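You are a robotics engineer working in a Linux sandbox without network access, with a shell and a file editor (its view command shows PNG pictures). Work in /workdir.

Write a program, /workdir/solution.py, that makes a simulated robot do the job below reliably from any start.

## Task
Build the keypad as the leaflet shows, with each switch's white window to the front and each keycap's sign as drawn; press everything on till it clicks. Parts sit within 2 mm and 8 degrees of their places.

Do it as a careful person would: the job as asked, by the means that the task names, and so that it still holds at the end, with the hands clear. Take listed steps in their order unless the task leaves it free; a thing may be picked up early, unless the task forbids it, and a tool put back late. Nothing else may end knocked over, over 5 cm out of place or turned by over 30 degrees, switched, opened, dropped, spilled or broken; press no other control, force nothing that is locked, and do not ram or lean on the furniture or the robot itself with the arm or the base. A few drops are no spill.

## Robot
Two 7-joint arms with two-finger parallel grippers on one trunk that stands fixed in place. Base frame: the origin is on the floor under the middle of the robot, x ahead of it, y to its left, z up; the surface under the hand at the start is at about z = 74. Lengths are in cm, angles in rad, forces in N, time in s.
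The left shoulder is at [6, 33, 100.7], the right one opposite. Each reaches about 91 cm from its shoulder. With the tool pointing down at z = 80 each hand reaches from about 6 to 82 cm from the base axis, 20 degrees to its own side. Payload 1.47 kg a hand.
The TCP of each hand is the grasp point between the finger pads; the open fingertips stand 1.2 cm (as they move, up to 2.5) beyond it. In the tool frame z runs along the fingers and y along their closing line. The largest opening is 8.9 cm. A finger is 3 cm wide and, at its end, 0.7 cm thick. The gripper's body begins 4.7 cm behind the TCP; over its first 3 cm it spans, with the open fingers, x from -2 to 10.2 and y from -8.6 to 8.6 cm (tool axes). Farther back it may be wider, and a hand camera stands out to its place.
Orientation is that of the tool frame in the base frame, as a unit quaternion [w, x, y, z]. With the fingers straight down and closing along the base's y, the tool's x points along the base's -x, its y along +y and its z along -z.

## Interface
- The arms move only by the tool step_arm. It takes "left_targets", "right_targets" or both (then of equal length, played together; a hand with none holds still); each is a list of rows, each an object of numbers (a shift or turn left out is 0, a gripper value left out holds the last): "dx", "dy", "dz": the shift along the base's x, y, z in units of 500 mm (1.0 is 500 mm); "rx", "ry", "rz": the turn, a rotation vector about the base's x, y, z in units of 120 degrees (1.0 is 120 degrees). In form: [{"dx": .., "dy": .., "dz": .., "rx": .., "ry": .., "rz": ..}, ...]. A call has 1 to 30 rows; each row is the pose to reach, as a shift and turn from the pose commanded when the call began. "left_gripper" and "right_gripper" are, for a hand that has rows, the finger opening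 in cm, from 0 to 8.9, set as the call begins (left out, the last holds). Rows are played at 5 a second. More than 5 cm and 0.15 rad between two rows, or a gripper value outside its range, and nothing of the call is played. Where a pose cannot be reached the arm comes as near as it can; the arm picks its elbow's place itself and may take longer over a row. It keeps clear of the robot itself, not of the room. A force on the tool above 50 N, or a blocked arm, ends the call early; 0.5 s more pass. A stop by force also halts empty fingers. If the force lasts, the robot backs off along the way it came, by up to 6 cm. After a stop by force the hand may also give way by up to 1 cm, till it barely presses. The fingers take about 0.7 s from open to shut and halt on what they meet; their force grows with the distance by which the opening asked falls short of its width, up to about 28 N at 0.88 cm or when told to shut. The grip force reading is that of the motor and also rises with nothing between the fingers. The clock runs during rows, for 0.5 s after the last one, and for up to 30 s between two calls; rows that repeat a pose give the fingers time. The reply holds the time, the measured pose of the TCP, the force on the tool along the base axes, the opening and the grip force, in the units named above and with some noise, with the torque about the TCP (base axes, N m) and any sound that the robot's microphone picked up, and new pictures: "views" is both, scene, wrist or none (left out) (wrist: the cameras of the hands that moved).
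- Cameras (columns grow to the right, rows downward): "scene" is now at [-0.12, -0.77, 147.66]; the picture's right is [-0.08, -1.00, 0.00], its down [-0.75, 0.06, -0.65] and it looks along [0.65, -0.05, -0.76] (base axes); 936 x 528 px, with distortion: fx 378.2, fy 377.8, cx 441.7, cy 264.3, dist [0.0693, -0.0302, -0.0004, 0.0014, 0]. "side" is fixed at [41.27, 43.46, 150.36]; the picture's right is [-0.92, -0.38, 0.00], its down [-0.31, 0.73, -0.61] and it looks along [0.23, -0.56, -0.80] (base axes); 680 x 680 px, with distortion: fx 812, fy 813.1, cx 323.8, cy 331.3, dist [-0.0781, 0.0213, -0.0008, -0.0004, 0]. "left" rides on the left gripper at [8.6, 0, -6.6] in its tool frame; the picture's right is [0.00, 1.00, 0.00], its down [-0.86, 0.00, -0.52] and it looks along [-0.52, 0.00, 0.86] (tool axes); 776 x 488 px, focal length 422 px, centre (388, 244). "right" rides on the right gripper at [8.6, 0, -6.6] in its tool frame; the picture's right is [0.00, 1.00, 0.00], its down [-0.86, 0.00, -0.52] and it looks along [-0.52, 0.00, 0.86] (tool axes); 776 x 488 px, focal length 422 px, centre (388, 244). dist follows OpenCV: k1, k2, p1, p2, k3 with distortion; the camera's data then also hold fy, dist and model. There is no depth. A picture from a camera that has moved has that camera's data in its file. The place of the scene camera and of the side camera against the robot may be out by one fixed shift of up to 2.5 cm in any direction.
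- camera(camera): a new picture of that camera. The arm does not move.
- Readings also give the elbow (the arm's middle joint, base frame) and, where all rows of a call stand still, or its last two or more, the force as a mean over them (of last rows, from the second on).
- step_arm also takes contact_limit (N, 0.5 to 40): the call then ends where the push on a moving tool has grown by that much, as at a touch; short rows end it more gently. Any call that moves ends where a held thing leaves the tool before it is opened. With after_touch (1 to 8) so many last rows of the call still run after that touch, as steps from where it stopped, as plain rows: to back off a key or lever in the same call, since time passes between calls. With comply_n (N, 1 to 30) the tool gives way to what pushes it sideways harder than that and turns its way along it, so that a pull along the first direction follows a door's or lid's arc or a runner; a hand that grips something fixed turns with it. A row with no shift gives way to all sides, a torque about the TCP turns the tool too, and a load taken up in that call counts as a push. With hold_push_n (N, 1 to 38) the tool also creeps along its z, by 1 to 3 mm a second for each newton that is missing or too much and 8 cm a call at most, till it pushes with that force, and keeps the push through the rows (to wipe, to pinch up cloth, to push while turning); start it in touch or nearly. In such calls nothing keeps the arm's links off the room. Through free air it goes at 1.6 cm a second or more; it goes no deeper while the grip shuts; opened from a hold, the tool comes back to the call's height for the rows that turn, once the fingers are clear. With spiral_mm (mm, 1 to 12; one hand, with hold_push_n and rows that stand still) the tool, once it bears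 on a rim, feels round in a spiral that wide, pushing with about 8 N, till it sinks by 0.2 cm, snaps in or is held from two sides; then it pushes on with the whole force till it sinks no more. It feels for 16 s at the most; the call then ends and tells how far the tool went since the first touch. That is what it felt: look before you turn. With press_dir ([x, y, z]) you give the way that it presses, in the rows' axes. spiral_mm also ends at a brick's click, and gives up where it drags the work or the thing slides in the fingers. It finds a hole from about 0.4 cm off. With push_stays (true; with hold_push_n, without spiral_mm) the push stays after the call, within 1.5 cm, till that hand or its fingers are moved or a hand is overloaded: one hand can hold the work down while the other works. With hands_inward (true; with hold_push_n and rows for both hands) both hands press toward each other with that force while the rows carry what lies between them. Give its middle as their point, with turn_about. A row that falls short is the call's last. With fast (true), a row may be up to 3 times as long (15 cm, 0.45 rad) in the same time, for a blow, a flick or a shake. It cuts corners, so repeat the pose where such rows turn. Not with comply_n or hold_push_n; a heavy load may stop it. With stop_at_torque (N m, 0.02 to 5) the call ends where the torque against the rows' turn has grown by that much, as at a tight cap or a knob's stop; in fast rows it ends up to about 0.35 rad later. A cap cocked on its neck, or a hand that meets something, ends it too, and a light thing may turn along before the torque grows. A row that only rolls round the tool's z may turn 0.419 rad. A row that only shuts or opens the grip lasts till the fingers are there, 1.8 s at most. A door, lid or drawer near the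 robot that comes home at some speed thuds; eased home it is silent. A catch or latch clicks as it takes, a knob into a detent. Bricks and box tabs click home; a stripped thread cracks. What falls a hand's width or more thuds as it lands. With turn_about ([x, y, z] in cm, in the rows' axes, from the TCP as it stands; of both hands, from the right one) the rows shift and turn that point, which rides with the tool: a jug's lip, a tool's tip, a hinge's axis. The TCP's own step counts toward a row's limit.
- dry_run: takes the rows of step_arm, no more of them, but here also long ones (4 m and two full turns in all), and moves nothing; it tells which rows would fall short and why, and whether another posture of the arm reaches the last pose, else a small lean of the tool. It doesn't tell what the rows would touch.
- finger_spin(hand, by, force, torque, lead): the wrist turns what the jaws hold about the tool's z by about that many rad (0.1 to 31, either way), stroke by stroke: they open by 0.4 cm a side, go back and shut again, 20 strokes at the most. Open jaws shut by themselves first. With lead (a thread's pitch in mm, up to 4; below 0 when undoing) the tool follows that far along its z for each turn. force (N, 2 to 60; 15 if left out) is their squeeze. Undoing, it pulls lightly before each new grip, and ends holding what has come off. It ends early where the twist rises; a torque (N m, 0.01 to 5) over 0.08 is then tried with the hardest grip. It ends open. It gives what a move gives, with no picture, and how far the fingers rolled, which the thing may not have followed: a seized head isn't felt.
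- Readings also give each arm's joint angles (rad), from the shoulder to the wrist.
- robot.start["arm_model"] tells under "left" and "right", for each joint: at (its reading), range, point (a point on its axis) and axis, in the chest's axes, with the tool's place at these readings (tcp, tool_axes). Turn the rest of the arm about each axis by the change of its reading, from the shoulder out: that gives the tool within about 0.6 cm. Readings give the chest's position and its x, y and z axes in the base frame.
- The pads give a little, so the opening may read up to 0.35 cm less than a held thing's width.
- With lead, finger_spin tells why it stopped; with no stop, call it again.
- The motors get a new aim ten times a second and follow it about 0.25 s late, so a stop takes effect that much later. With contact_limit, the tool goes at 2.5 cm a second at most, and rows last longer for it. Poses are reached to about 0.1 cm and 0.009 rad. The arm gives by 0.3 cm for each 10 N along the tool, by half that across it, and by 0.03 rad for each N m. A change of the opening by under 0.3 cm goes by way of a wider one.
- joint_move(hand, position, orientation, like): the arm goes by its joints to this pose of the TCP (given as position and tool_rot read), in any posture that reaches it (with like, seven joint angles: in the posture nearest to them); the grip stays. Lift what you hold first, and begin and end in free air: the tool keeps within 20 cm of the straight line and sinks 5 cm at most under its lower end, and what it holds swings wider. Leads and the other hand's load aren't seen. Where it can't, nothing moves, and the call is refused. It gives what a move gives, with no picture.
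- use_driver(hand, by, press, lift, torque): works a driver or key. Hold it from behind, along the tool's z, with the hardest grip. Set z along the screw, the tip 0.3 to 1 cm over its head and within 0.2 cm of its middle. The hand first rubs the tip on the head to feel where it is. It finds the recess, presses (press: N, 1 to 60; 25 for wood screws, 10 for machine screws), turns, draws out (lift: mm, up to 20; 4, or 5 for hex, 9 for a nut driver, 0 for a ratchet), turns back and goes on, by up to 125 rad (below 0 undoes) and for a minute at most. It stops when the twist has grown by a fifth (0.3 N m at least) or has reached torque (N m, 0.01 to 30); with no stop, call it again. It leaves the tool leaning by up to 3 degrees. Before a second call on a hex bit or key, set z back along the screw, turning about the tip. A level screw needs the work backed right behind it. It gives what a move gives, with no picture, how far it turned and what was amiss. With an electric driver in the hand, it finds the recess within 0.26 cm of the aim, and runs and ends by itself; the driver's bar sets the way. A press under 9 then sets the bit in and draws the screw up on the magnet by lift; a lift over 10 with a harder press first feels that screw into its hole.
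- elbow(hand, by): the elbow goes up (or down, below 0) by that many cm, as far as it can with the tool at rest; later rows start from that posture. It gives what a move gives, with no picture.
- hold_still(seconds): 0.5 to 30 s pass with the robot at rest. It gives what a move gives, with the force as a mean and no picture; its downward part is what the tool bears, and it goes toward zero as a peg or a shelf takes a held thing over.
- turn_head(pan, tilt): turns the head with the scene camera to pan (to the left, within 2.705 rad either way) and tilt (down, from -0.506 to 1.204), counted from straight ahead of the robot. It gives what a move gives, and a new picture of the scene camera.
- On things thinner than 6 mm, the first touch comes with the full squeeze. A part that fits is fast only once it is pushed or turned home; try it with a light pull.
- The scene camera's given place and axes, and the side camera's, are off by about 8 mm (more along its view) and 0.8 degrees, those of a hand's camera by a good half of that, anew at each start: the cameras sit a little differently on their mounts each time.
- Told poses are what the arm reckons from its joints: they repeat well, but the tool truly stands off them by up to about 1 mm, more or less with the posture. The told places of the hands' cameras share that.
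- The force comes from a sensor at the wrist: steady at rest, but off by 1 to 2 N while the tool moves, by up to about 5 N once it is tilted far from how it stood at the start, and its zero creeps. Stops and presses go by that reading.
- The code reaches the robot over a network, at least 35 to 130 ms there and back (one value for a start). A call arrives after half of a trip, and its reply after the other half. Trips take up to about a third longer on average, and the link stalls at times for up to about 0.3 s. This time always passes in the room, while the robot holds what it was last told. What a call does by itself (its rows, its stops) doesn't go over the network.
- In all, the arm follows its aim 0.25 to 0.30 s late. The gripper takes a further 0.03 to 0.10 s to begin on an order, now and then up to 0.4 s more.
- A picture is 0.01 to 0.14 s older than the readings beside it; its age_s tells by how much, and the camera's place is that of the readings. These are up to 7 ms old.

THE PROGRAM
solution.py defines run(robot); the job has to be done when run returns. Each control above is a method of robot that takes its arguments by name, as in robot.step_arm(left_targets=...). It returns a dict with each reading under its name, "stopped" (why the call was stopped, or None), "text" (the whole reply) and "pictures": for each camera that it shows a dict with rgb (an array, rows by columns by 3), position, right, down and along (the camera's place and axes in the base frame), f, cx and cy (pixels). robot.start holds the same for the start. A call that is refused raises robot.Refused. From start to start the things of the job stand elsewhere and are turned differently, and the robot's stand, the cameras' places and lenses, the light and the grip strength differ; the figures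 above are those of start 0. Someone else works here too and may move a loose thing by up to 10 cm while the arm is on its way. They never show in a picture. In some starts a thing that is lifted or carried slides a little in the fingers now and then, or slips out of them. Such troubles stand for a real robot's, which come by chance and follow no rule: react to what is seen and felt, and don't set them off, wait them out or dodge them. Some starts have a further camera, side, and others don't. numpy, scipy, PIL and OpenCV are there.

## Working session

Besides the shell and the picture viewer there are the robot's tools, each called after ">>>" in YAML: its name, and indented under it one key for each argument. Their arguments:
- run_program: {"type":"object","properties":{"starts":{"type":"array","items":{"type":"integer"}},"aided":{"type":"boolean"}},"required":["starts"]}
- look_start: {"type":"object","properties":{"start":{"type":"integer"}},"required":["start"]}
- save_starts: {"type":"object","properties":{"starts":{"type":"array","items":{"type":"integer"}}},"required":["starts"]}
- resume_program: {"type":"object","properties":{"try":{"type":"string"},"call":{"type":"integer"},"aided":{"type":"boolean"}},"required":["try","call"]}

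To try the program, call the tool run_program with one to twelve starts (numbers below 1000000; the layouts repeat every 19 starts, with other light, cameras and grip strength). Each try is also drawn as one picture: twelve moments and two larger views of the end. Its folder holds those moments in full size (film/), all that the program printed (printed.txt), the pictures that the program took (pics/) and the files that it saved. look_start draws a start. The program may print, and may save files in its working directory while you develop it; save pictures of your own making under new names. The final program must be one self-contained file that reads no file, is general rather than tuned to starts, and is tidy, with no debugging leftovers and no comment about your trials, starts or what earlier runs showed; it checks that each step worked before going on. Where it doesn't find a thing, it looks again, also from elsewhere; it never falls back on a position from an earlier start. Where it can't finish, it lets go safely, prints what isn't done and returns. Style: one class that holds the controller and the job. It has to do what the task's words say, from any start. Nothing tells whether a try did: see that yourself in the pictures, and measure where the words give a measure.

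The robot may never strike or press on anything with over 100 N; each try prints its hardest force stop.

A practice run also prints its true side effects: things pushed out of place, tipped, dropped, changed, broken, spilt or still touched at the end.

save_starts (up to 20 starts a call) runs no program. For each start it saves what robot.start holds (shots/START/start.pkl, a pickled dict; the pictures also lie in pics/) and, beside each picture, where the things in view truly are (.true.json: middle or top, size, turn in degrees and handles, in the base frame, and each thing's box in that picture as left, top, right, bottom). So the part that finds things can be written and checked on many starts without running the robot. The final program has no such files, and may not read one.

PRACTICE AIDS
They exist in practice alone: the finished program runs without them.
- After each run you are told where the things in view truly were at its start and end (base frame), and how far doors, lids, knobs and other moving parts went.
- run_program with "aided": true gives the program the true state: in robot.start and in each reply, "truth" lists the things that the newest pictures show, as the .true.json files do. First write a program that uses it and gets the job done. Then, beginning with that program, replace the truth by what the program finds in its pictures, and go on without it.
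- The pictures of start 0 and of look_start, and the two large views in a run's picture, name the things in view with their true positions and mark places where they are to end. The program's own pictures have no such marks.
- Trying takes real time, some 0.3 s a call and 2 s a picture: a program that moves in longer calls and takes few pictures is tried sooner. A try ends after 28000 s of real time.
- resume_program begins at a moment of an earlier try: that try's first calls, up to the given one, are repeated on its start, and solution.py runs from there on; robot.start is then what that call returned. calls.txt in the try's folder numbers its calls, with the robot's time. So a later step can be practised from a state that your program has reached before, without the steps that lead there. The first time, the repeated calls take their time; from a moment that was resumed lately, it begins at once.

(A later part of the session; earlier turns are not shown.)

View /workdir/v/a.png

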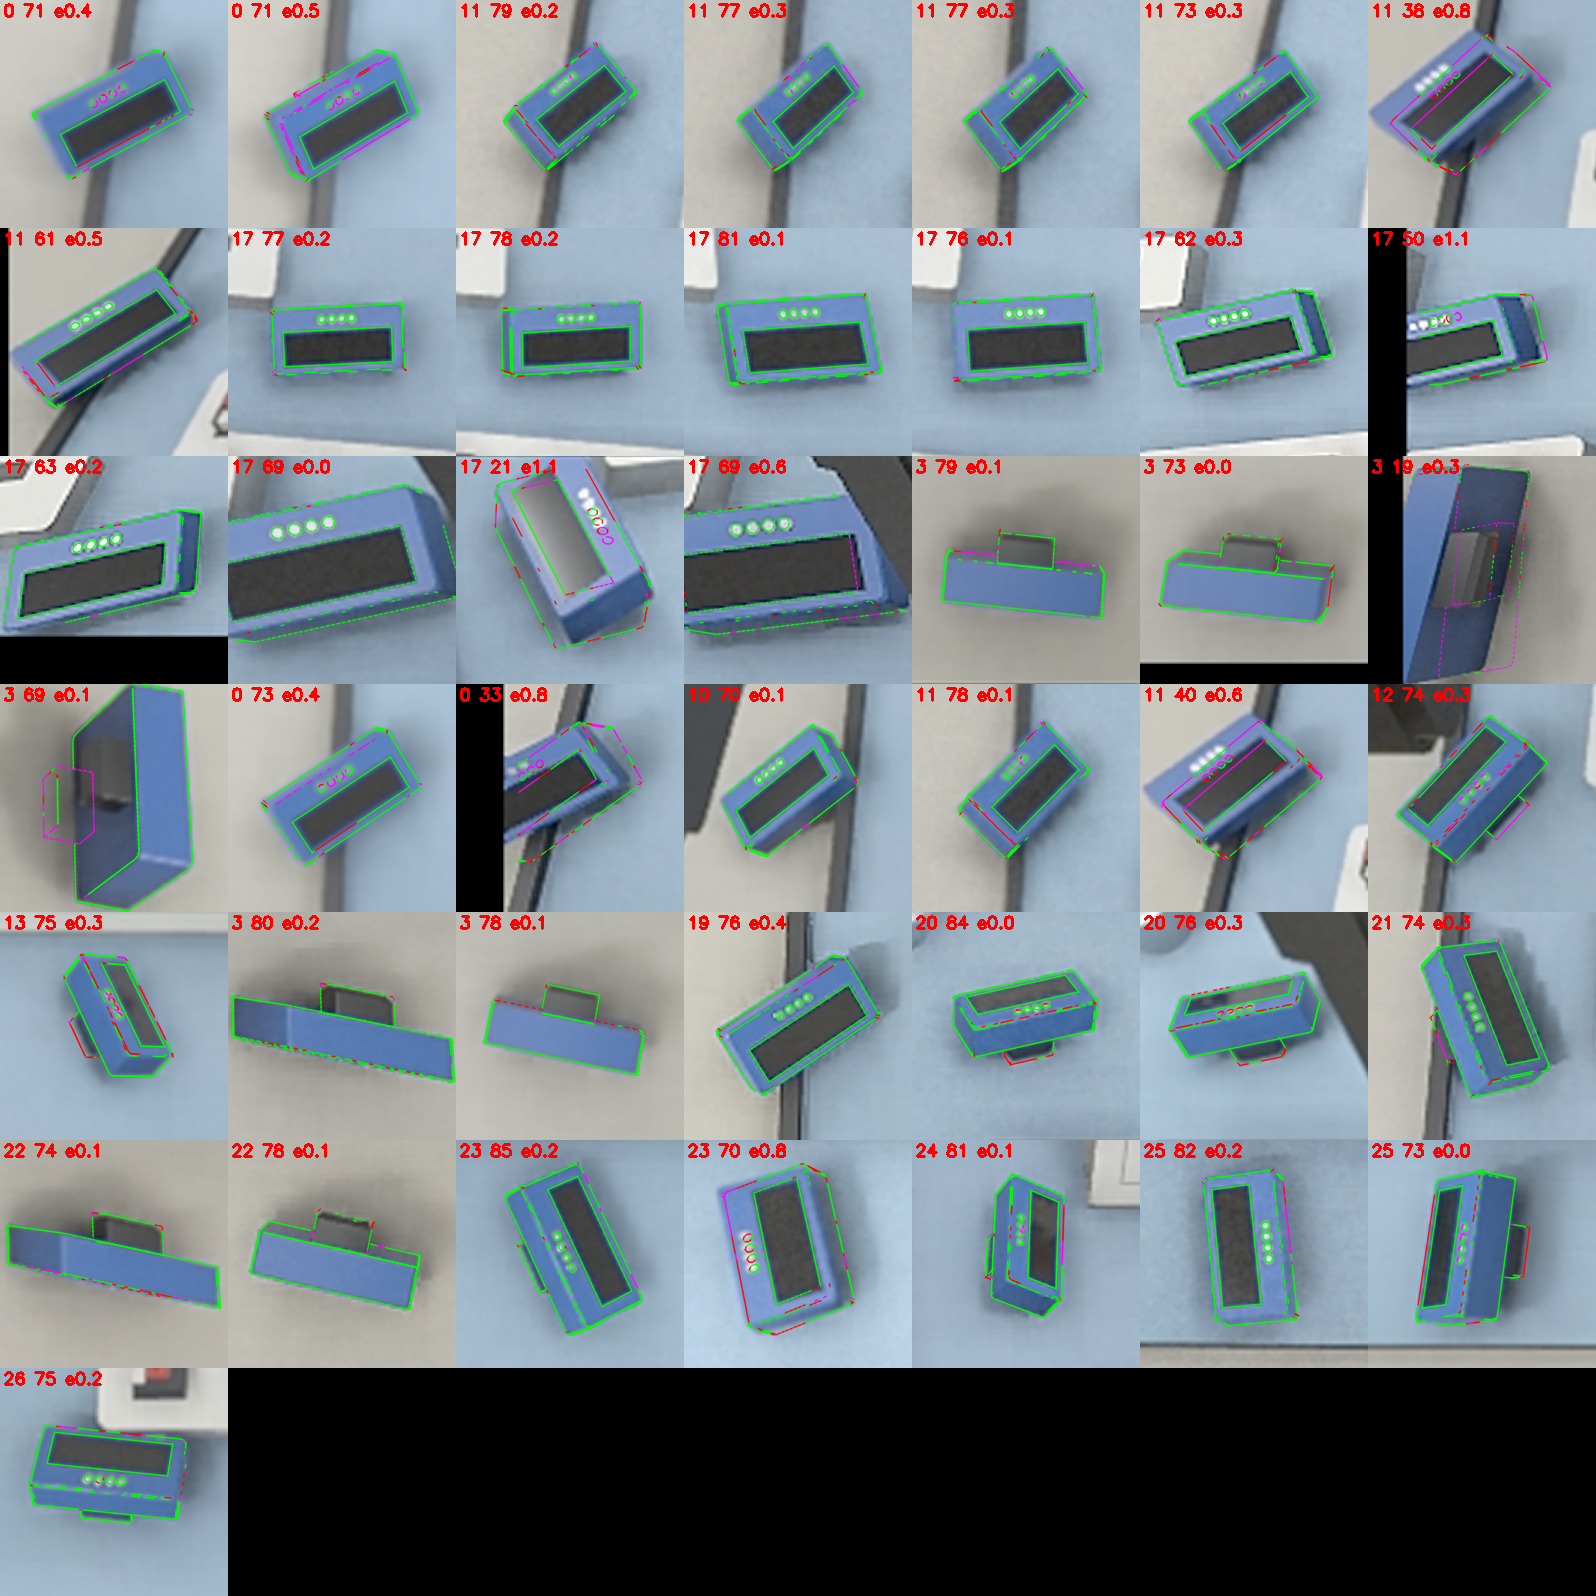

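```bash
cd /workdir; ls; wc -l src/*
```

```text
__pycache__
ba0.pkl
ba0.py
ba1.pkl
ba1.py
build.sh
cal17.pkl
cals.pkl
dev.py
ed.py
g_body.pkl
kin.py
lib.py
pics
replay.py
runs
shots
sol.py
solution.py
src
start0
t_body.py
t_cal.py
t_col.py
t_find.py
t_knob.py
t_knob2.py
t_map.py
t_mat.py
t_own.py
t_parts.py
t_reach.py
t_scr.py
t_st.py
t_surv.py
t_tint.py
tools.py
v
vdev.py
  134 src/a_geometry.py
  121 src/b_parts.py
  163 src/c_vision.py
  241 src/d_finding.py
  190 src/e_planning.py
  582 src/f_robot.py
   78 src/z_dev.py
 1509 total
```

```bash
cd /workdir; cat src/a_geometry.py src/b_parts.py
```

```text
"""Builds the keypad of the leaflet: switches, screen, two rows of keycaps, knobs.

Every part has a small polygon model.  The hand cameras find a part by comparing drawn models
with the picture and measure its pose by fitting the model's edges.  A planner picks the hand
and the grasp that suit both the part's pose and its seat, and each part is pressed till it clicks.
Lengths are in cm, forces in N, angles in rad; a pose is a 4 x 4 matrix.
"""
from contextlib import suppress
from itertools import product
from operator import itemgetter
from types import SimpleNamespace as Record

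import cv2
import numpy as np
from scipy import ndimage
from scipy.spatial import ConvexHull, cKDTree
from scipy.spatial.transform import Rotation

X, Y, Z = np.eye(3)
SAME, DEG = np.eye(4), np.pi / 180
first = itemgetter(0)


# ---------------------------------------------------------------- poses

def shift(at):
    pose = np.eye(4)
    pose[:3, 3] = at
    return pose


def turn(vector):
    pose = np.eye(4)
    pose[:3, :3] = cv2.Rodrigues(np.asarray(vector, float))[0]
    return pose


def inverse(pose):
    return np.linalg.inv(pose)


def moved(pose, points):
    return np.asarray(points) @ pose[:3, :3].T + pose[:3, 3]


def origin(pose):
    return pose[:3, 3]


def placed(pose, at):
    """The pose's orientation at another position."""
    return shift(at - origin(pose)) @ pose


def nudged(pose, step):
    """The pose shifted by step[:3] and turned about its own origin by step[3:]."""
    return placed(turn(step[3:6]) @ pose, origin(pose) + step[:3])


def difference(start, goal):
    """The step that nudges one pose into the other."""
    spin = Rotation.from_matrix(goal[:3, :3] @ start[:3, :3].T).as_rotvec()
    return np.r_[origin(goal) - origin(start), spin]


def length(vectors):
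    return np.linalg.norm(vectors, axis=-1)


def unit(vectors):
    return vectors / (length(vectors)[..., None] + 1e-9)


def tilt(pose):
    return np.arccos(np.clip(pose[2, 2], -1, 1))


def grid(*axes):
    return np.stack(np.meshgrid(*axes, indexing="ij"), -1).reshape(-1, len(axes))


# ---------------------------------------------------------------- models

def outline(half_x, half_y, z, radius=0.0, x=0.0, y=0.0, steps=3):
    """A level rectangle with rounded corners."""
    corners = []
    for k, (sx, sy) in enumerate([(1, 1), (-1, 1), (-1, -1), (1, -1)]):
        for angle in np.linspace(k, k + 1, steps + 1 if radius else 1) * np.pi / 2:
            corners.append([x + sx * (half_x - radius) + radius * np.cos(angle),
                            y + sy * (half_y - radius) + radius * np.sin(angle), z])
    return np.array(corners)


def circle(radius, z, x=0.0, y=0.0, sides=20):
    angles = np.arange(sides) * 2 * np.pi / sides
    return np.c_[x + radius * np.cos(angles), y + radius * np.sin(angles), np.full(sides, z)]


def solid(low, high, colour, marks=(), side=None):
    """The faces between two outlines, then flat marks on them: (corners, colour, group)."""
    walls = [np.array([low[k - 1], low[k], high[k], high[k - 1]]) for k in range(len(low))]
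    return ([(low, colour, "under"), (high, colour, "top")]
            + [(wall, side or colour, "side") for wall in walls]
            + [(np.array(corners), paint, "mark") for corners, paint in marks])


def prism(ring, height, colour, marks=(), side=None):
    return solid(ring, ring + height * Z, colour, marks, side)


def model(*solids, spacing=0.12):
    """Joins convex solids that are stacked along z and samples their edges."""
    groups, faces, samples = {}, [], []
    for number, pieces in enumerate(solids):
        middle = np.vstack([pieces[0][0], pieces[1][0]]).mean(0)
        for corners, colour, name in pieces:
            group = groups.setdefault((colour, name, number), len(groups))
            centre, following = corners.mean(0), np.roll(corners, -1, 0)
            normal = unit(np.cross(corners - centre, following - centre).sum(0))
            for a, b in zip(corners, following):
                count = max(1, round(length(b - a) / spacing))
                samples += [(a + (b - a) * (k + 0.5) / count, unit(b - a), len(faces),
                             min(1.0, length(b - a) / spacing)) for k in range(count)]
            faces.append((corners, centre, normal * np.sign(normal @ (centre - middle)),
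                          group, middle[2]))
    rings, centres, normals, group, level = zip(*faces)
    spots, tangents, face, weight = map(np.array, zip(*samples))
    points, ends = np.vstack(rings), np.cumsum([len(ring) for ring in rings])
    return Record(points=points, spans=list(zip(np.r_[0, ends[:-1]], ends)),
                  centres=np.array(centres), normals=np.array(normals), group=np.array(group),
                  level=np.array(level), colours=np.array([key[0] for key in groups], float),
                  spots=spots, tangents=tangents, face=face, weight=weight,
                  middle=(points.min(0) + points.max(0)) / 2,
                  radius=length(np.ptp(points, axis=0)) / 2)


# ---------------------------------------------------------------- the kit
# A part's x points to the back of the keypad, its y to the left and its z up.

WHITE, BLACK, STEEL = (205, 202, 195), (30, 28, 28), (148, 150, 152)
MAT_BLUE, BOARD_BLUE, STEM_RED = (108, 135, 158), (43, 73, 130), (135, 52, 48)

PLAY = [[(-0.355, 0.48), (-0.355, -0.48), (0.48, 0)]]
FORWARD = [[(-0.51, 0.42), (-0.51, -0.42), (0.02, 0)], [(0, 0.42), (0, -0.42), (0.52, 0)]]
EJECT = [[(-0.475, -0.1), (0.475, -0.1), (0, 0.47)],
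         [(-0.475, -0.42), (0.475, -0.42), (0.475, -0.22), (-0.475, -0.22)]]
SKIP = [[(-0.42, 0.4), (-0.42, -0.4), (0.23, 0)],
        [(0.26, -0.4), (0.445, -0.4), (0.445, 0.4), (0.26, 0.4)]]
ARROW = [[(-0.43, 0), (0.43, 0), (0, 0.51)],
         [(-0.145, -0.5), (0.145, -0.5), (0.145, 0), (-0.145, 0)]]

# The leaflet's keycaps, back row then front row, from the left: colour, sign, its way, ink.
KEYCAPS = {"blue keycap": ((45, 76, 130), FORWARD, -1, WHITE),
           "green keycap": ((52, 115, 65), PLAY, 1, WHITE),
           "purple keycap": ((94, 68, 130), FORWARD, 1, WHITE),
           "red keycap": ((150, 56, 51), EJECT, 1, WHITE),
           "white keycap": ((180, 180, 175), SKIP, -1, BLACK),
           "yellow keycap": ((165, 145, 50), SKIP, 1, BLACK),
           "orange keycap": ((180, 98, 47), ARROW, -1, WHITE),
           "pink keycap": ((180, 117, 146), ARROW, 1, BLACK)}
HOLES = list(product((0.2, -3.8), (4.8, 2.7, 0.6, -1.5)))
SHAFTS = [(0.2, -4.8), (-3.8, -4.8)]
SCREEN_PLACE = (4.105, 1.655)
POCKETS = list(product((3.0, -3.0), (4.8, 1.6, -1.6, -4.8)))
BODY_HEIGHT, TRAY_HEIGHT, MAT_HEIGHT, RAIL_HEIGHT = 1.7, 1.0, 0.7, 0.4


def body_model():
    grey, dark = (62, 64, 72), (15, 25, 15)
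    marks = [(outline(0.722, 0.722, 0, 0, x, y), dark) for x, y in HOLES]
    marks += [(outline(1.215, 2.22, 0, 0, *SCREEN_PLACE), WHITE),
              (outline(1.115, 2.12, 0, 0, *SCREEN_PLACE), grey),
              (outline(0.27, 0.72, 0, 0, SCREEN_PLACE[0] + 0.595, SCREEN_PLACE[1]), dark)]
    shafts = [piece for x, y in SHAFTS for piece in (prism(circle(0.585, 0, x, y, 6), 0.23, STEEL),
                                                     prism(circle(0.3, 0.23, x, y, 12), 1.02, STEEL))]
    return model(prism(outline(6.0, 6.8, -1.5, 0.65), 1.5, grey, marks, side=(45, 55, 70)),
                 *shafts, spacing=0.2)


def switch_model():
    def square(half, z):
        return outline(half, half, z, 0.06, steps=1)

    window = [(outline(0.17, 0.415, 0.65, 0, x=-0.535), WHITE),
              ([(-0.705, -0.415, 0.65), (-0.705, 0.415, 0.65), (-0.72, 0.415, 0.25),
                (-0.72, -0.415, 0.25)], WHITE)]
    cross = [(outline(*halves, 1.02), (95, 40, 36)) for halves in ((0.19, 0.06), (0.06, 0.19))]
    return model(prism(circle(0.19, -0.8, sides=8), 0.3, BLACK),
                 solid(square(0.6, -0.5), square(0.7, -0.3), BLACK),
                 prism(square(0.7, -0.3), 0.3, BLACK),
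                 prism(square(0.785, 0), 0.03, BLACK),
                 solid(square(0.72, 0.03), outline(0.667, 0.638, 0.65, 0.06, steps=1), BLACK, window),
                 prism(square(0.3, 0.65), 0.28, STEM_RED),
                 solid(square(0.3, 0.93), square(0.23, 1.02), STEM_RED, cross), spacing=0.08)


def keycap_model(colour, sign, way, ink):
    shoulder = outline(0.865, 0.865, 1.0, 0.14, steps=2)
    marks = [([(way * up, -way * right, 1.055) for right, up in piece], ink) for piece in sign]
    return model(solid(outline(0.89, 0.89, 0, 0.14, steps=2), shoulder, colour),
                 solid(shoulder, outline(0.81, 0.81, 1.055, 0.1, steps=2), colour, marks), spacing=0.08)


def screen_model():
    shoulder = outline(1.0, 2.0, 0.96, 0.11, steps=2)
    marks = [(outline(0.52, 1.645, 1.0, 0, x=-0.237), BLACK)]
    marks += [(circle(0.11, 1.0, 0.615, y, 8), STEEL) for y in (-0.45, -0.15, 0.15, 0.45)]
    return model(prism(outline(0.25, 0.7, -0.7, 0, x=0.595), 0.7, BLACK),
                 solid(shoulder - 0.96 * Z, shoulder, BOARD_BLUE),
                 solid(shoulder, outline(0.96, 1.96, 1.0, 0.11, steps=2), BOARD_BLUE, marks), spacing=0.1)


BODY = body_model()
TRAY = model(prism(outline(4.6, 6.5, -TRAY_HEIGHT, 0.4), TRAY_HEIGHT, WHITE,
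                   [(outline(0.735, 0.735, 0, 0, x, y), (70, 72, 75)) for x, y in POCKETS]), spacing=0.2)
HOLDER = model(prism(outline(1.2, 2.2, -0.95, 0.2), 0.95, WHITE,
                     [(outline(0.27, 0.73, 0, 0, x=0.59), (80, 80, 80))]))
SWITCH, SCREEN = switch_model(), screen_model()
KNOB = model(prism(circle(1.1, 0), 1.47, STEEL, side=(100, 110, 120)), spacing=0.1)

# A finger's z points outward from its pad and its y from the tip toward the wrist.
FINGER = model(prism(outline(1.46, 1.91, 0, 0.3, y=2.045), 0.21, BLACK),
               prism(outline(1.5, 2.13, 0.21, 0.28, y=2.13), 0.51, BLACK),
               prism(outline(0.75, 2.65, 0.72, 0.7, y=3.35), 0.69, BLACK), spacing=0.2)
KNUCKLE = model(prism(outline(1.5, 1.7, 0.2, y=5.8), 1.9, BLACK),
                solid(outline(1.5, 1.4, 2.1, y=6.1), outline(1.5, 0.2, 5.0, y=7.3), BLACK), spacing=1.0)


def tip_depth(width):
    """How far the fingertips stand beyond the TCP at this opening."""
    return 2.46 - 5.83 + np.sqrt(5.83 ** 2 - (width / 2 - 0.8) ** 2)


def finger_poses(width):
    one = shift([0, width / 2, tip_depth(width)]) @ turn(-90 * DEG * X)
    return [one, turn(np.pi * Z) @ one]


def lying(shape, down):
    """The model's pose on level ground, over the origin, with that direction downward."""
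    axis = np.cross(down, -Z)
    pose = turn(np.arccos(np.clip(-down[2], -1, 1)) * (unit(axis) if length(axis) > 1e-4 else X))
    return shift([*-moved(pose, shape.middle)[:2], -moved(pose, shape.points)[:, 2].min()]) @ pose


def stable_poses(shape):
    """All ways in which the model can lie."""
    points = shape.points - shape.centres.mean(0) * Z * 0.5 - shape.middle * Z * 0.5
    downs = []
    for *down, offset in sorted(ConvexHull(points).equations.tolist(), key=lambda face: -face[3]):
        rocked = unit(np.array(down) + 0.04 * grid(*[(-1, 0, 1)] * 3))
        steady = (rocked @ points.T).max(1).min() > -offset - 1e-3
        if steady and all(other @ down < 0.96 for other in downs):
            downs.append(np.array(down))
    return [lying(shape, down) for down in downs]
```

```bash
cd /workdir; cat src/c_vision.py src/d_finding.py
```

```text
# ---------------------------------------------------------------- pictures
# A view is a picture with its camera: rgb, focal length f, centre, pose, and the fingers in it.

EDGE_WEIGHT = 0.1


def pixels(view, points):
    """Projects points that are given in the camera's own frame."""
    return points[..., :2] / np.maximum(points[..., 2:], 0.3) * view.f + view.centre


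def project(view, points):
    return pixels(view, moved(inverse(view.pose), points))


def on_level(view, spots, z):
    """Where the rays through these pixels meet the height z."""
    flat = (np.asarray(spots, float) - view.centre) / view.f
    rays = np.concatenate([flat, np.ones_like(flat[..., :1])], -1) @ view.pose[:3, :3].T
    return origin(view.pose) + rays * (z - view.pose[2, 3]) / np.minimum(rays[..., 2:], -0.05)


def sample(image, spots, method=cv2.INTER_LINEAR):
    return cv2.remap(image, spots.astype("f4"), None, method, borderMode=cv2.BORDER_REPLICATE)


def paint(canvas, view, shape, pose, values, zoom=1):
    """Draws a model, posed in the camera's frame, with one value for each face."""
    eye = origin(inverse(pose))
    spots = (pixels(view, moved(pose, shape.points)) + 0.5) * zoom - 0.5
    spots = np.round(np.clip(spots, -3e4, 3e4) * 16).astype("i4")
    facing = ((eye - shape.centres) * shape.normals).sum(1) > 0
    order = np.argsort(-abs(shape.level - eye[2]), kind="stable")
    for k in order[facing[order]]:
        cv2.fillConvexPoly(canvas, spots[slice(*shape.spans[k])], values[k], shift=4)


def cover(view, things):
    """The pixels that posed models take up, with a margin."""
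    mask = np.zeros(view.rgb.shape[:2], "u1")
    for shape, pose in things:
        paint(mask, view, shape, inverse(view.pose) @ pose, [1] * len(shape.spans))
    return cv2.dilate(mask, np.ones((7, 7), "u1"))


def edge_profiles(view, things, pose, reach):
    """Samples the visible edges of a group of models and reads the picture across each.

    Returns the samples in the group's frame, their pixels, normals and weights, and how much
    the picture looks like that edge at each half pixel within the reach.
    """
    height, width = view.hidden.shape
    labels = np.zeros((2 * height, 2 * width), "i4")
    firsts = np.cumsum([1] + [len(shape.colours) for shape, _ in things])
    depths = [-length(origin(pose @ own)) for _, own in things[1:]]
    rows = []
    for k in [0, *(1 + np.argsort(depths))]:
        shape, own = things[k]
        here = pose @ own
        paint(labels, view, shape, here, (firsts[k] + shape.group).tolist(), 2)
        rays = unit(origin(inverse(here)) - shape.centres)
        front = ((rays * shape.normals).sum(1) > 0.03)[shape.face]
        face = shape.face[front]
        rows.append((moved(own, shape.spots[front]), shape.tangents[front] @ own[:3, :3].T,
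                     moved(own, shape.centres[face]), firsts[k] + shape.group[face],
                     shape.weight[front]))
    points, tangents, centres, label, weight = map(np.concatenate, zip(*rows))
    spots = pixels(view, moved(pose, points))
    along = unit(pixels(view, moved(pose, points + 0.01 * tangents)) - spots)
    normals = along[:, ::-1] * [1, -1]
    normals *= np.sign(((spots - pixels(view, moved(pose, centres))) * normals).sum(1))[:, None]

    def look_up(image, at, zoom):
        column, row = np.clip((at + 0.5) * zoom, 0, np.array(image.shape[::-1]) - 1).astype(int).T
        return image[row, column]

    within, inner, outer, beyond = (look_up(labels, spots + side * normals, 2)
                                    for side in (-3.0, -0.8, 1.0, 3.0))
    colours = np.vstack([np.zeros(3)] + [shape.colours for shape, _ in things])
    contrast = colours[inner] - colours[outer]
    crease = (outer > 0) & (length(contrast) < 35)
    keep = ((inner == label) & (outer != label) & (look_up(view.hidden, spots, 1) == 0)
            & (~crease | (within == inner) & (beyond == outer))
            & (spots > 4).all(1) & (spots < [width - 5, height - 5]).all(1))
    if keep.sum() < 12:
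        return None
    weight = weight * np.where(crease, 0.15, np.where(outer > 0, 1.0, 0.7))
    points, spots, along, normals, contrast, known, weight = (
        a[keep] for a in (points, spots, along, normals, contrast, (outer > 0) & ~crease, weight))
    steps = np.arange(-2 * reach - 3, 2 * reach + 4) / 2
    lines = spots[:, None] + steps[:, None] * normals[:, None]
    seen = sum(sample(view.rgb, lines + k * along[:, None]) for k in (-1, 0, 1)) / 3
    slope = seen[:, 1:-5] + seen[:, 2:-4] - seen[:, 4:-2] - seen[:, 5:-1]
    slope /= 25 + 0.5 * ndimage.uniform_filter1d(seen.mean(2), 9, axis=1)[:, 3:-3, None]
    response = np.where(known[:, None], (slope * unit(contrast)[:, None]).sum(2), length(slope))
    return points, spots, normals, weight, response


def edge_targets(view, things, pose, reach):
    """Pairs edge samples with the edges of the picture; a wide reach first slides all together."""
    profiles = edge_profiles(view, things, pose, reach)
    if profiles is None:
        return np.zeros((0, 3)), np.zeros((0, 2)), np.zeros((0, 2)), np.zeros(0), np.zeros(0)
    points, spots, normals, weight, response = profiles
    steps = np.arange(-2 * reach, 2 * reach + 1) / 2
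    rows = np.arange(len(spots))
    expected = np.zeros(len(spots))
    if reach > 3:
        slides = grid(*[np.arange(1 - reach, reach)] * 2)
        slides = slides[length(slides) <= reach - 1]
        index = np.round(2 * (slides @ normals.T + reach)).astype(int)
        score = np.tanh(np.maximum(response, 0))[rows, index] @ weight
        expected = normals @ slides[np.argmax(score * (1 - 0.1 * length(slides) / reach))]
    peaks = (response[:, 1:-1] >= response[:, :-2]) & (response[:, 1:-1] > response[:, 2:])
    near = np.exp(-0.5 * ((steps[1:-1] - expected[:, None]) / min(reach * 0.6, 2.5)) ** 2)
    best = 1 + np.argmax(peaks * response[:, 1:-1] * near, axis=1)
    before, top, after = (response[rows, best + k] for k in (-1, 0, 1))
    offset = steps[best] + np.clip(0.25 * (after - before) / (2 * top - before - after + 1e-6), -1, 1)
    trust = peaks[rows, best - 1] * np.clip((top - 0.15) / 0.35, 0, 1)
    return points, spots + offset[:, None] * normals, normals, weight, trust


def align(sightings, poses_of, sigmas, reaches):
    """Finds the parameters for which the models' edges lie on those of the pictures.

    A sighting is a view and a group of models, and poses_of gives each group's pose in its
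    camera's frame.  The sigmas say how far from zero the parameters may be.  Returns the
    parameters and, for each sighting, the share of its edges that fit.
    """
    sigmas = np.asarray(sigmas, float)
    x = np.zeros(len(sigmas))
    for reach in reaches:
        pairs = [edge_targets(*sighting, pose, reach) for sighting, pose in zip(sightings, poses_of(x))]

        def misses(x):
            return [((pixels(view, moved(pose, points)) - targets) * normals).sum(1)
                    for (view, _), pose, (points, targets, normals, _, _)
                    in zip(sightings, poses_of(x), pairs)]

        weight = np.concatenate([pair[3] * pair[4] for pair in pairs]) * EDGE_WEIGHT
        for scale in (reach, reach / 2, 1.0, 0.6):
            miss = np.concatenate(misses(x))
            slopes = np.array([np.concatenate(misses(x + step)) - miss
                               for step in 1e-4 * np.eye(len(x))]) / 1e-4
            weighted = slopes * weight / (1 + (miss / scale) ** 2)
            x = x - np.linalg.solve(weighted @ slopes.T + np.diag(sigmas ** -2),
                                    weighted @ miss + x / sigmas ** 2)
    return x, [pair[3] @ (pair[4] * (abs(miss) < 0.9)) / max(pair[3].sum(), 15)
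               for miss, pair in zip(misses(x), pairs)]


def fit(views, things, pose, sigmas, reaches=(6, 3, 2), axes=SAME):
    """Refines a pose from pictures.  Its sigmas are for shifts along and turns about the axes."""
    cameras = [inverse(view.pose) for view in views]

    def pose_of(x):
        return nudged(pose, (x.reshape(2, 3) @ axes[:3, :3].T).ravel())

    x, shares = align([(view, things) for view in views],
                      lambda x: [camera @ pose_of(x) for camera in cameras], sigmas, reaches)
    return pose_of(x), min(shares)


# ---------------------------------------------------------------- finding things

TUMBLED = [0.3, 0.3, 0.3, 0.2, 0.2, 0.2]


def overhead(view, centre, half, density):
    """The picture as a camera at the same place would see it looking straight down."""
    size = 2 * int(half * density) + 1
    top = Record(pose=placed(turn(np.pi * X), origin(view.pose)), centre=np.zeros(2),
                 f=density * (view.pose[2, 3] - centre[2]))
    top.centre = size // 2 - project(top, centre)
    spots = grid(np.arange(size), np.arange(size))[:, ::-1].reshape(size, size, 2)
    spots = project(view, on_level(top, spots, centre[2]))
    blur = 0.4 * view.f / length(centre - origin(view.pose)) / density
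    top.rgb = sample(cv2.GaussianBlur(view.rgb, (0, 0), max(blur, 0.3)), spots)
    top.hidden = cv2.remap(view.hidden, spots.astype("f4"), None, cv2.INTER_NEAREST, borderValue=1)
    return top


def edge_field(rgb):
    """The direction of the edge at each pixel, whichever side is the brighter."""
    shade = np.log(rgb.astype("f4") + 20)
    field = ((cv2.Sobel(shade, -1, 1, 0) + 1j * cv2.Sobel(shade, -1, 0, 1)) ** 2).sum(2)
    field /= abs(field) + 0.15
    return np.dstack([field.real, field.imag]).astype("f4")


def likeness_map(rgb, template, shiny):
    """Compares colours, or only edges for a thing that mirrors its surroundings."""
    if not shiny:
        return cv2.matchTemplate(rgb, template, cv2.TM_CCOEFF_NORMED)
    edges = edge_field(template)
    return cv2.matchTemplate(edge_field(rgb), edges, cv2.TM_CCORR) / (1e-6 + 0.8 * length(edges).sum())


def search(view, things, seeds, radius):
    """Slides each seed pose over the picture; returns (likeness, pose), the likeliest first."""
    shape = things[0][0]
    centre = moved(seeds[0], shape.middle)
    density = 12 / np.sqrt(shape.radius)
    ray = unit(centre - origin(view.pose))
    top = overhead(view, centre, radius + shape.radius / max(-ray[2], 0.4) + 0.5, density)
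    if top.hidden.mean() > 0.9:
        return []
    ground = np.median(top.rgb[top.hidden == 0], axis=0)
    top.rgb[top.hidden > 0] = ground
    spots = np.vstack([project(top, moved(seed, shape.points)) for seed in seeds])
    reach = int(radius * density)
    low = np.maximum(spots.min(0) - 2, reach).astype(int)
    high = np.minimum(spots.max(0) + 4, len(top.rgb) - reach).astype(int)
    window = top.rgb[low[1] - reach:high[1] + reach, low[0] - reach:high[0] + reach]
    frame, camera = Record(f=top.f, centre=top.centre - low), inverse(top.pose)
    blank = np.tile(ground * (shape is not KNOB), (*(2 * (high - low))[::-1], 1))
    found = []
    for seed in seeds:
        canvas = blank.copy()
        for piece, own in things:
            light = 0.72 + 0.28 * (piece.normals @ (seed @ own)[2, :3])
            paint(canvas, frame, piece, camera @ seed @ own,
                  (piece.colours[piece.group] * light[:, None]).tolist(), 2)
        template = cv2.resize(canvas, None, fx=0.5, fy=0.5, interpolation=cv2.INTER_AREA)
        _, likeness, _, spot = cv2.minMaxLoc(likeness_map(window, template, shape is KNOB))
        found.append((likeness, shift([(spot[0] - reach) / density, (reach - spot[1]) / density, 0]) @ seed))
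    return sorted(found, key=first, reverse=True)


def recognise(view, things, seeds, radius, sigmas):
    """The best of the likeliest seeds once their edges are fitted: its score and its pose."""
    tried, best = [], (0.0, seeds[0])
    size = things[0][0].radius * view.f / length(origin(seeds[0]) - origin(view.pose))
    reaches = (int(np.clip(0.13 * size, 4, 12)), 3, 2)
    matches = search(view, things, seeds, radius)
    for likeness, pose in matches:
        if len(tried) == 3 or likeness < max(0.3, matches[0][0] - 0.12):
            break
        if all(length(difference(pose, other)[3:]) > 0.6 for other in tried):
            tried.append(pose)
            pose, share = fit([view], things, pose, sigmas, reaches)
            best = max(best, (np.sqrt(likeness * share), pose), key=first)
    return best


def turned_about(poses, at, steps=24):
    return [shift(at) @ turn(2 * np.pi * k / steps * Z) @ pose for pose in poses for k in range(steps)]


def hue(rgb):
    shade = np.log(rgb + 20.0)
    return shade - shade.mean(-1, keepdims=True)


def peaks(score, spacing, least, count):
    rows, columns = np.nonzero((score == ndimage.maximum_filter(score, spacing)) & (score > least))
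    return np.c_[columns, rows][np.argsort(-score[rows, columns])[:count]]


def blobs(top, colour, size, count):
    """The middles of the patches of about this colour and size that stand out from the ground."""
    ground = cv2.medianBlur(np.clip(top.rgb, 0, 255).astype("u1"), 31)
    apart = length(np.log(top.rgb + 20.0) - np.log(ground + 20.0))
    apart += 2 * length(hue(top.rgb) - hue(ground))
    unlike = length(hue(top.rgb) - hue(colour)) / (0.08 + 0.25 * length(hue(colour)))
    dark = np.clip(np.log(0.4 * colour.sum() / (top.rgb.sum(2) + 1)), 0, None) / 0.2
    like = np.exp(-0.5 * (unlike ** 2 + dark ** 2)) * np.clip(apart / 0.4, 0, 1) * (top.hidden == 0)
    like = cv2.GaussianBlur(like, (0, 0), size)
    return peaks(like - cv2.GaussianBlur(like, (0, 0), 2 * size), int(5 * size), 0.04, count)


def discs(top, radius, count):
    """The middles of the round outlines of this radius."""
    half = int(radius) + 3
    inside = np.clip(radius + 0.5 - length(grid(*[np.arange(-half, half + 1)] * 2)), 0, 1)
    template = np.dstack([(100 + 60 * inside).reshape(2 * half + 1, -1)] * 3)
    score = np.pad(likeness_map(top.rgb, template, True), half)
    return peaks(score * (top.hidden == 0), 2 * half, 0.25, count)


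def colour_match(view, kind, pose):
    """How well the part's main colour in the picture suits its kind, from 0 to 1."""
    mask = np.zeros(view.hidden.shape, "u1")
    main = length(kind.shape.colours[kind.shape.group] - kind.colour) < 1
    paint(mask, view, kind.shape, inverse(view.pose) @ pose, main.astype(int).tolist())
    if (mask > view.hidden).sum() < 8:
        return 0.9
    seen, wanted = np.median(view.rgb[mask > view.hidden], axis=0) + 1, kind.colour / kind.colour.sum()
    off = seen / seen.sum() - wanted
    paler = off @ (wanted - 1 / 3) / (0.02 + length(wanted - 1 / 3))
    return np.exp(-((off @ off - 0.85 * paler ** 2) / 0.07 ** 2) ** 2)


def identify(view, kind, at, radius, thorough, guesses=()):
    """The score and pose of a part of this kind that lies near that point of the ground."""
    tries = [(kind.usual, kind.play, 1 if kind.shape is KNOB else 24), (kind.others, TUMBLED, 24)]
    best = 0.0, None
    for poses, sigmas, steps in tries[:1 + thorough]:
        if best[0] < 0.78:
            seeds = [*turned_about(poses, at, steps), *guesses]
            score, pose = recognise(view, [(kind.shape, SAME)], seeds, radius, sigmas)
            score *= colour_match(view, kind, pose) * (0.93 if sigmas is TUMBLED else 1)
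            best = max(best, (score, pose), key=first)
            guesses = ()
    return best


def masked(view, things):
    return Record(**{**vars(view), "hidden": view.hidden | cover(view, things)})


def in_view(view, point, margin=25):
    column, row = project(view, point).astype(int)
    height, width = view.hidden.shape
    return (margin <= column < width - margin and margin <= row < height - margin
            and not view.hidden[row - margin:row + margin, column - margin:column + margin].any())


def is_mat(rgb):
    red, green, blue = np.moveaxis(rgb, -1, 0)
    return (blue > 1.15 * red) & (blue > 1.05 * green) & (blue > 45) & (red > 0.48 * blue)


def white_balance(rgb):
    """The gains that give the mat its known colour."""
    mat = rgb[is_mat(rgb)]
    return (MAT_BLUE / np.median(mat, axis=0) if len(mat) > 2000 else np.ones(3)).astype("f4")


def find_mat(views, body):
    """The work mat under the body, with a rail at each end, as posed models."""
    centre = origin(body) - BODY_HEIGHT * Z
    tops = [overhead(view, centre, 45, 6) for view in views]
    votes = sum(np.where(is_mat(top.rgb), 1, -1) * (top.hidden == 0) for top in tops)
    blue = ndimage.label(ndimage.binary_opening(votes > 0, iterations=2))[0]
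    rows, columns = np.nonzero(blue == np.argmax(np.bincount(blue.ravel()) * (np.arange(blue.max() + 1) > 0)))
    corners = on_level(tops[0], cv2.boxPoints(cv2.minAreaRect(np.c_[columns, rows])), centre[2])
    depth, width = sorted([corners[1] - corners[0], corners[2] - corners[1]], key=length)
    pose = shift(corners.mean(0)) @ turn(np.arctan2(depth[1], depth[0]) * Z)
    half_x, half_y = length(depth) / 2 + 0.15, length(width) / 2
    rails = [prism(outline(half_x, 0.4, 0, y=side * (half_y + 0.3)), RAIL_HEIGHT, BLACK) for side in (-1, 1)]
    return model(prism(outline(half_x, half_y, -MAT_HEIGHT), MAT_HEIGHT, MAT_BLUE), *rails, spacing=9), pose


def stereo(one, other):
    """The points in space that two views agree on, apart from the mat."""
    base = origin(other.pose) - origin(one.pose)
    ahead = one.pose[:3, 2] + other.pose[:3, 2]
    ahead = unit(ahead - unit(base) * (ahead @ unit(base)))
    f, size = one.f / 1.5, np.array([600, 380])
    spots = grid(np.arange(size[1]), np.arange(size[0]))[:, ::-1].reshape(*size[::-1], 2)
    rays = np.dstack([(spots - size / 2) / f, np.ones(size[::-1])])
    rays = rays @ np.array([unit(base), np.cross(ahead, unit(base)), ahead])
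    span = 16 * int(f * length(base) / 20 / 16 + 1)
    pictures, hidden = [], []
    for view in (one, other):
        at = pixels(view, rays @ view.pose[:3, :3]).astype("f4")
        pictures.append(np.clip(sample(cv2.GaussianBlur(view.rgb, (0, 0), 0.7), at), 0, 255).astype("u1"))
        hidden.append(cv2.remap(view.hidden, at, None, cv2.INTER_NEAREST, borderValue=1))
    matcher = cv2.StereoSGBM_create(0, span, 5, 600, 4000, 1, 0, 12, 200, 1, cv2.STEREO_SGBM_MODE_SGBM_3WAY)
    disparity = matcher.compute(*[np.pad(rgb, ((0, 0), (span, 0), (0, 0))) for rgb in pictures])[:, span:] / 16
    partner = spots - disparity[..., None] * [1, 0]
    unlike = cv2.blur(length(hue(sample(pictures[1], partner)) - hue(pictures[0])), (5, 5))
    texture = cv2.blur(abs(cv2.Sobel(np.log(pictures[0].mean(2) + 20), -1, 1, 0)), (5, 5))
    blocked = ndimage.maximum_filter(hidden[0] | sample(hidden[1], partner, cv2.INTER_NEAREST), 7)
    good = (disparity > 20) & (blocked == 0) & (unlike < 0.08) & (texture > 0.1) & ~is_mat(pictures[0])
    return origin(one.pose) + rays[good] * (f * length(base) / disparity[good])[:, None]


def fingers_in(view):
    """The robot's own fingers as a sighting, without the linkage that half hides them."""
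    poses = finger_poses(view.width)
    hidden = cover(view, [(KNUCKLE, view.tool @ pose) for pose in poses])
    return Record(**{**vars(view), "hidden": hidden}), [(FINGER, pose) for pose in poses]


def mount_from_fingers(view):
    """A first estimate of how far the camera sits from its told place, from its own fingers."""
    sighting, told = fingers_in(view), inverse(view.told) @ view.tool
    results = []
    for ahead in np.arange(-1.6, 1.7, 0.4):
        x, shares = align([sighting], lambda x: [shift(-x - ahead * Z) @ told], [0.6, 0.6, 0.3],
                          (50, 10, 4))
        results.append((shares[0], np.r_[x + ahead * Z, 0, 0, 0]))
    return max(results, key=first)[1]


def calibrate(views, mount, body):
    """Fits the camera's mounting error and the body's pose to the body and fingers in the views."""
    count = len(views)

    def poses_of(x):
        cameras = [inverse(view.told @ nudged(SAME, mount + x[:6])) for view in views]
        slack = x[12:].reshape(count, 4)
        return ([camera @ shift(off[:3]) @ nudged(body, x[6:12]) for camera, off in zip(cameras, slack)]
                + [camera @ view.tool @ shift(off[3] * Y)
                   for camera, view, off in zip(cameras, views, slack)])

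    sightings = [(view, [(BODY, SAME)]) for view in views] + [fingers_in(view) for view in views]
    sigmas = [0.3] * 3 + [0.012] * 3 + [0.6] * 3 + [0.001, 0.001, 0.03] + [0.04, 0.04, 0.04, 0.06] * count
    x, shares = align(sightings, poses_of, sigmas, (20, 10, 5, 3, 2))
    return mount + x[:6], nudged(body, x[6:12]), np.array(shares)
```

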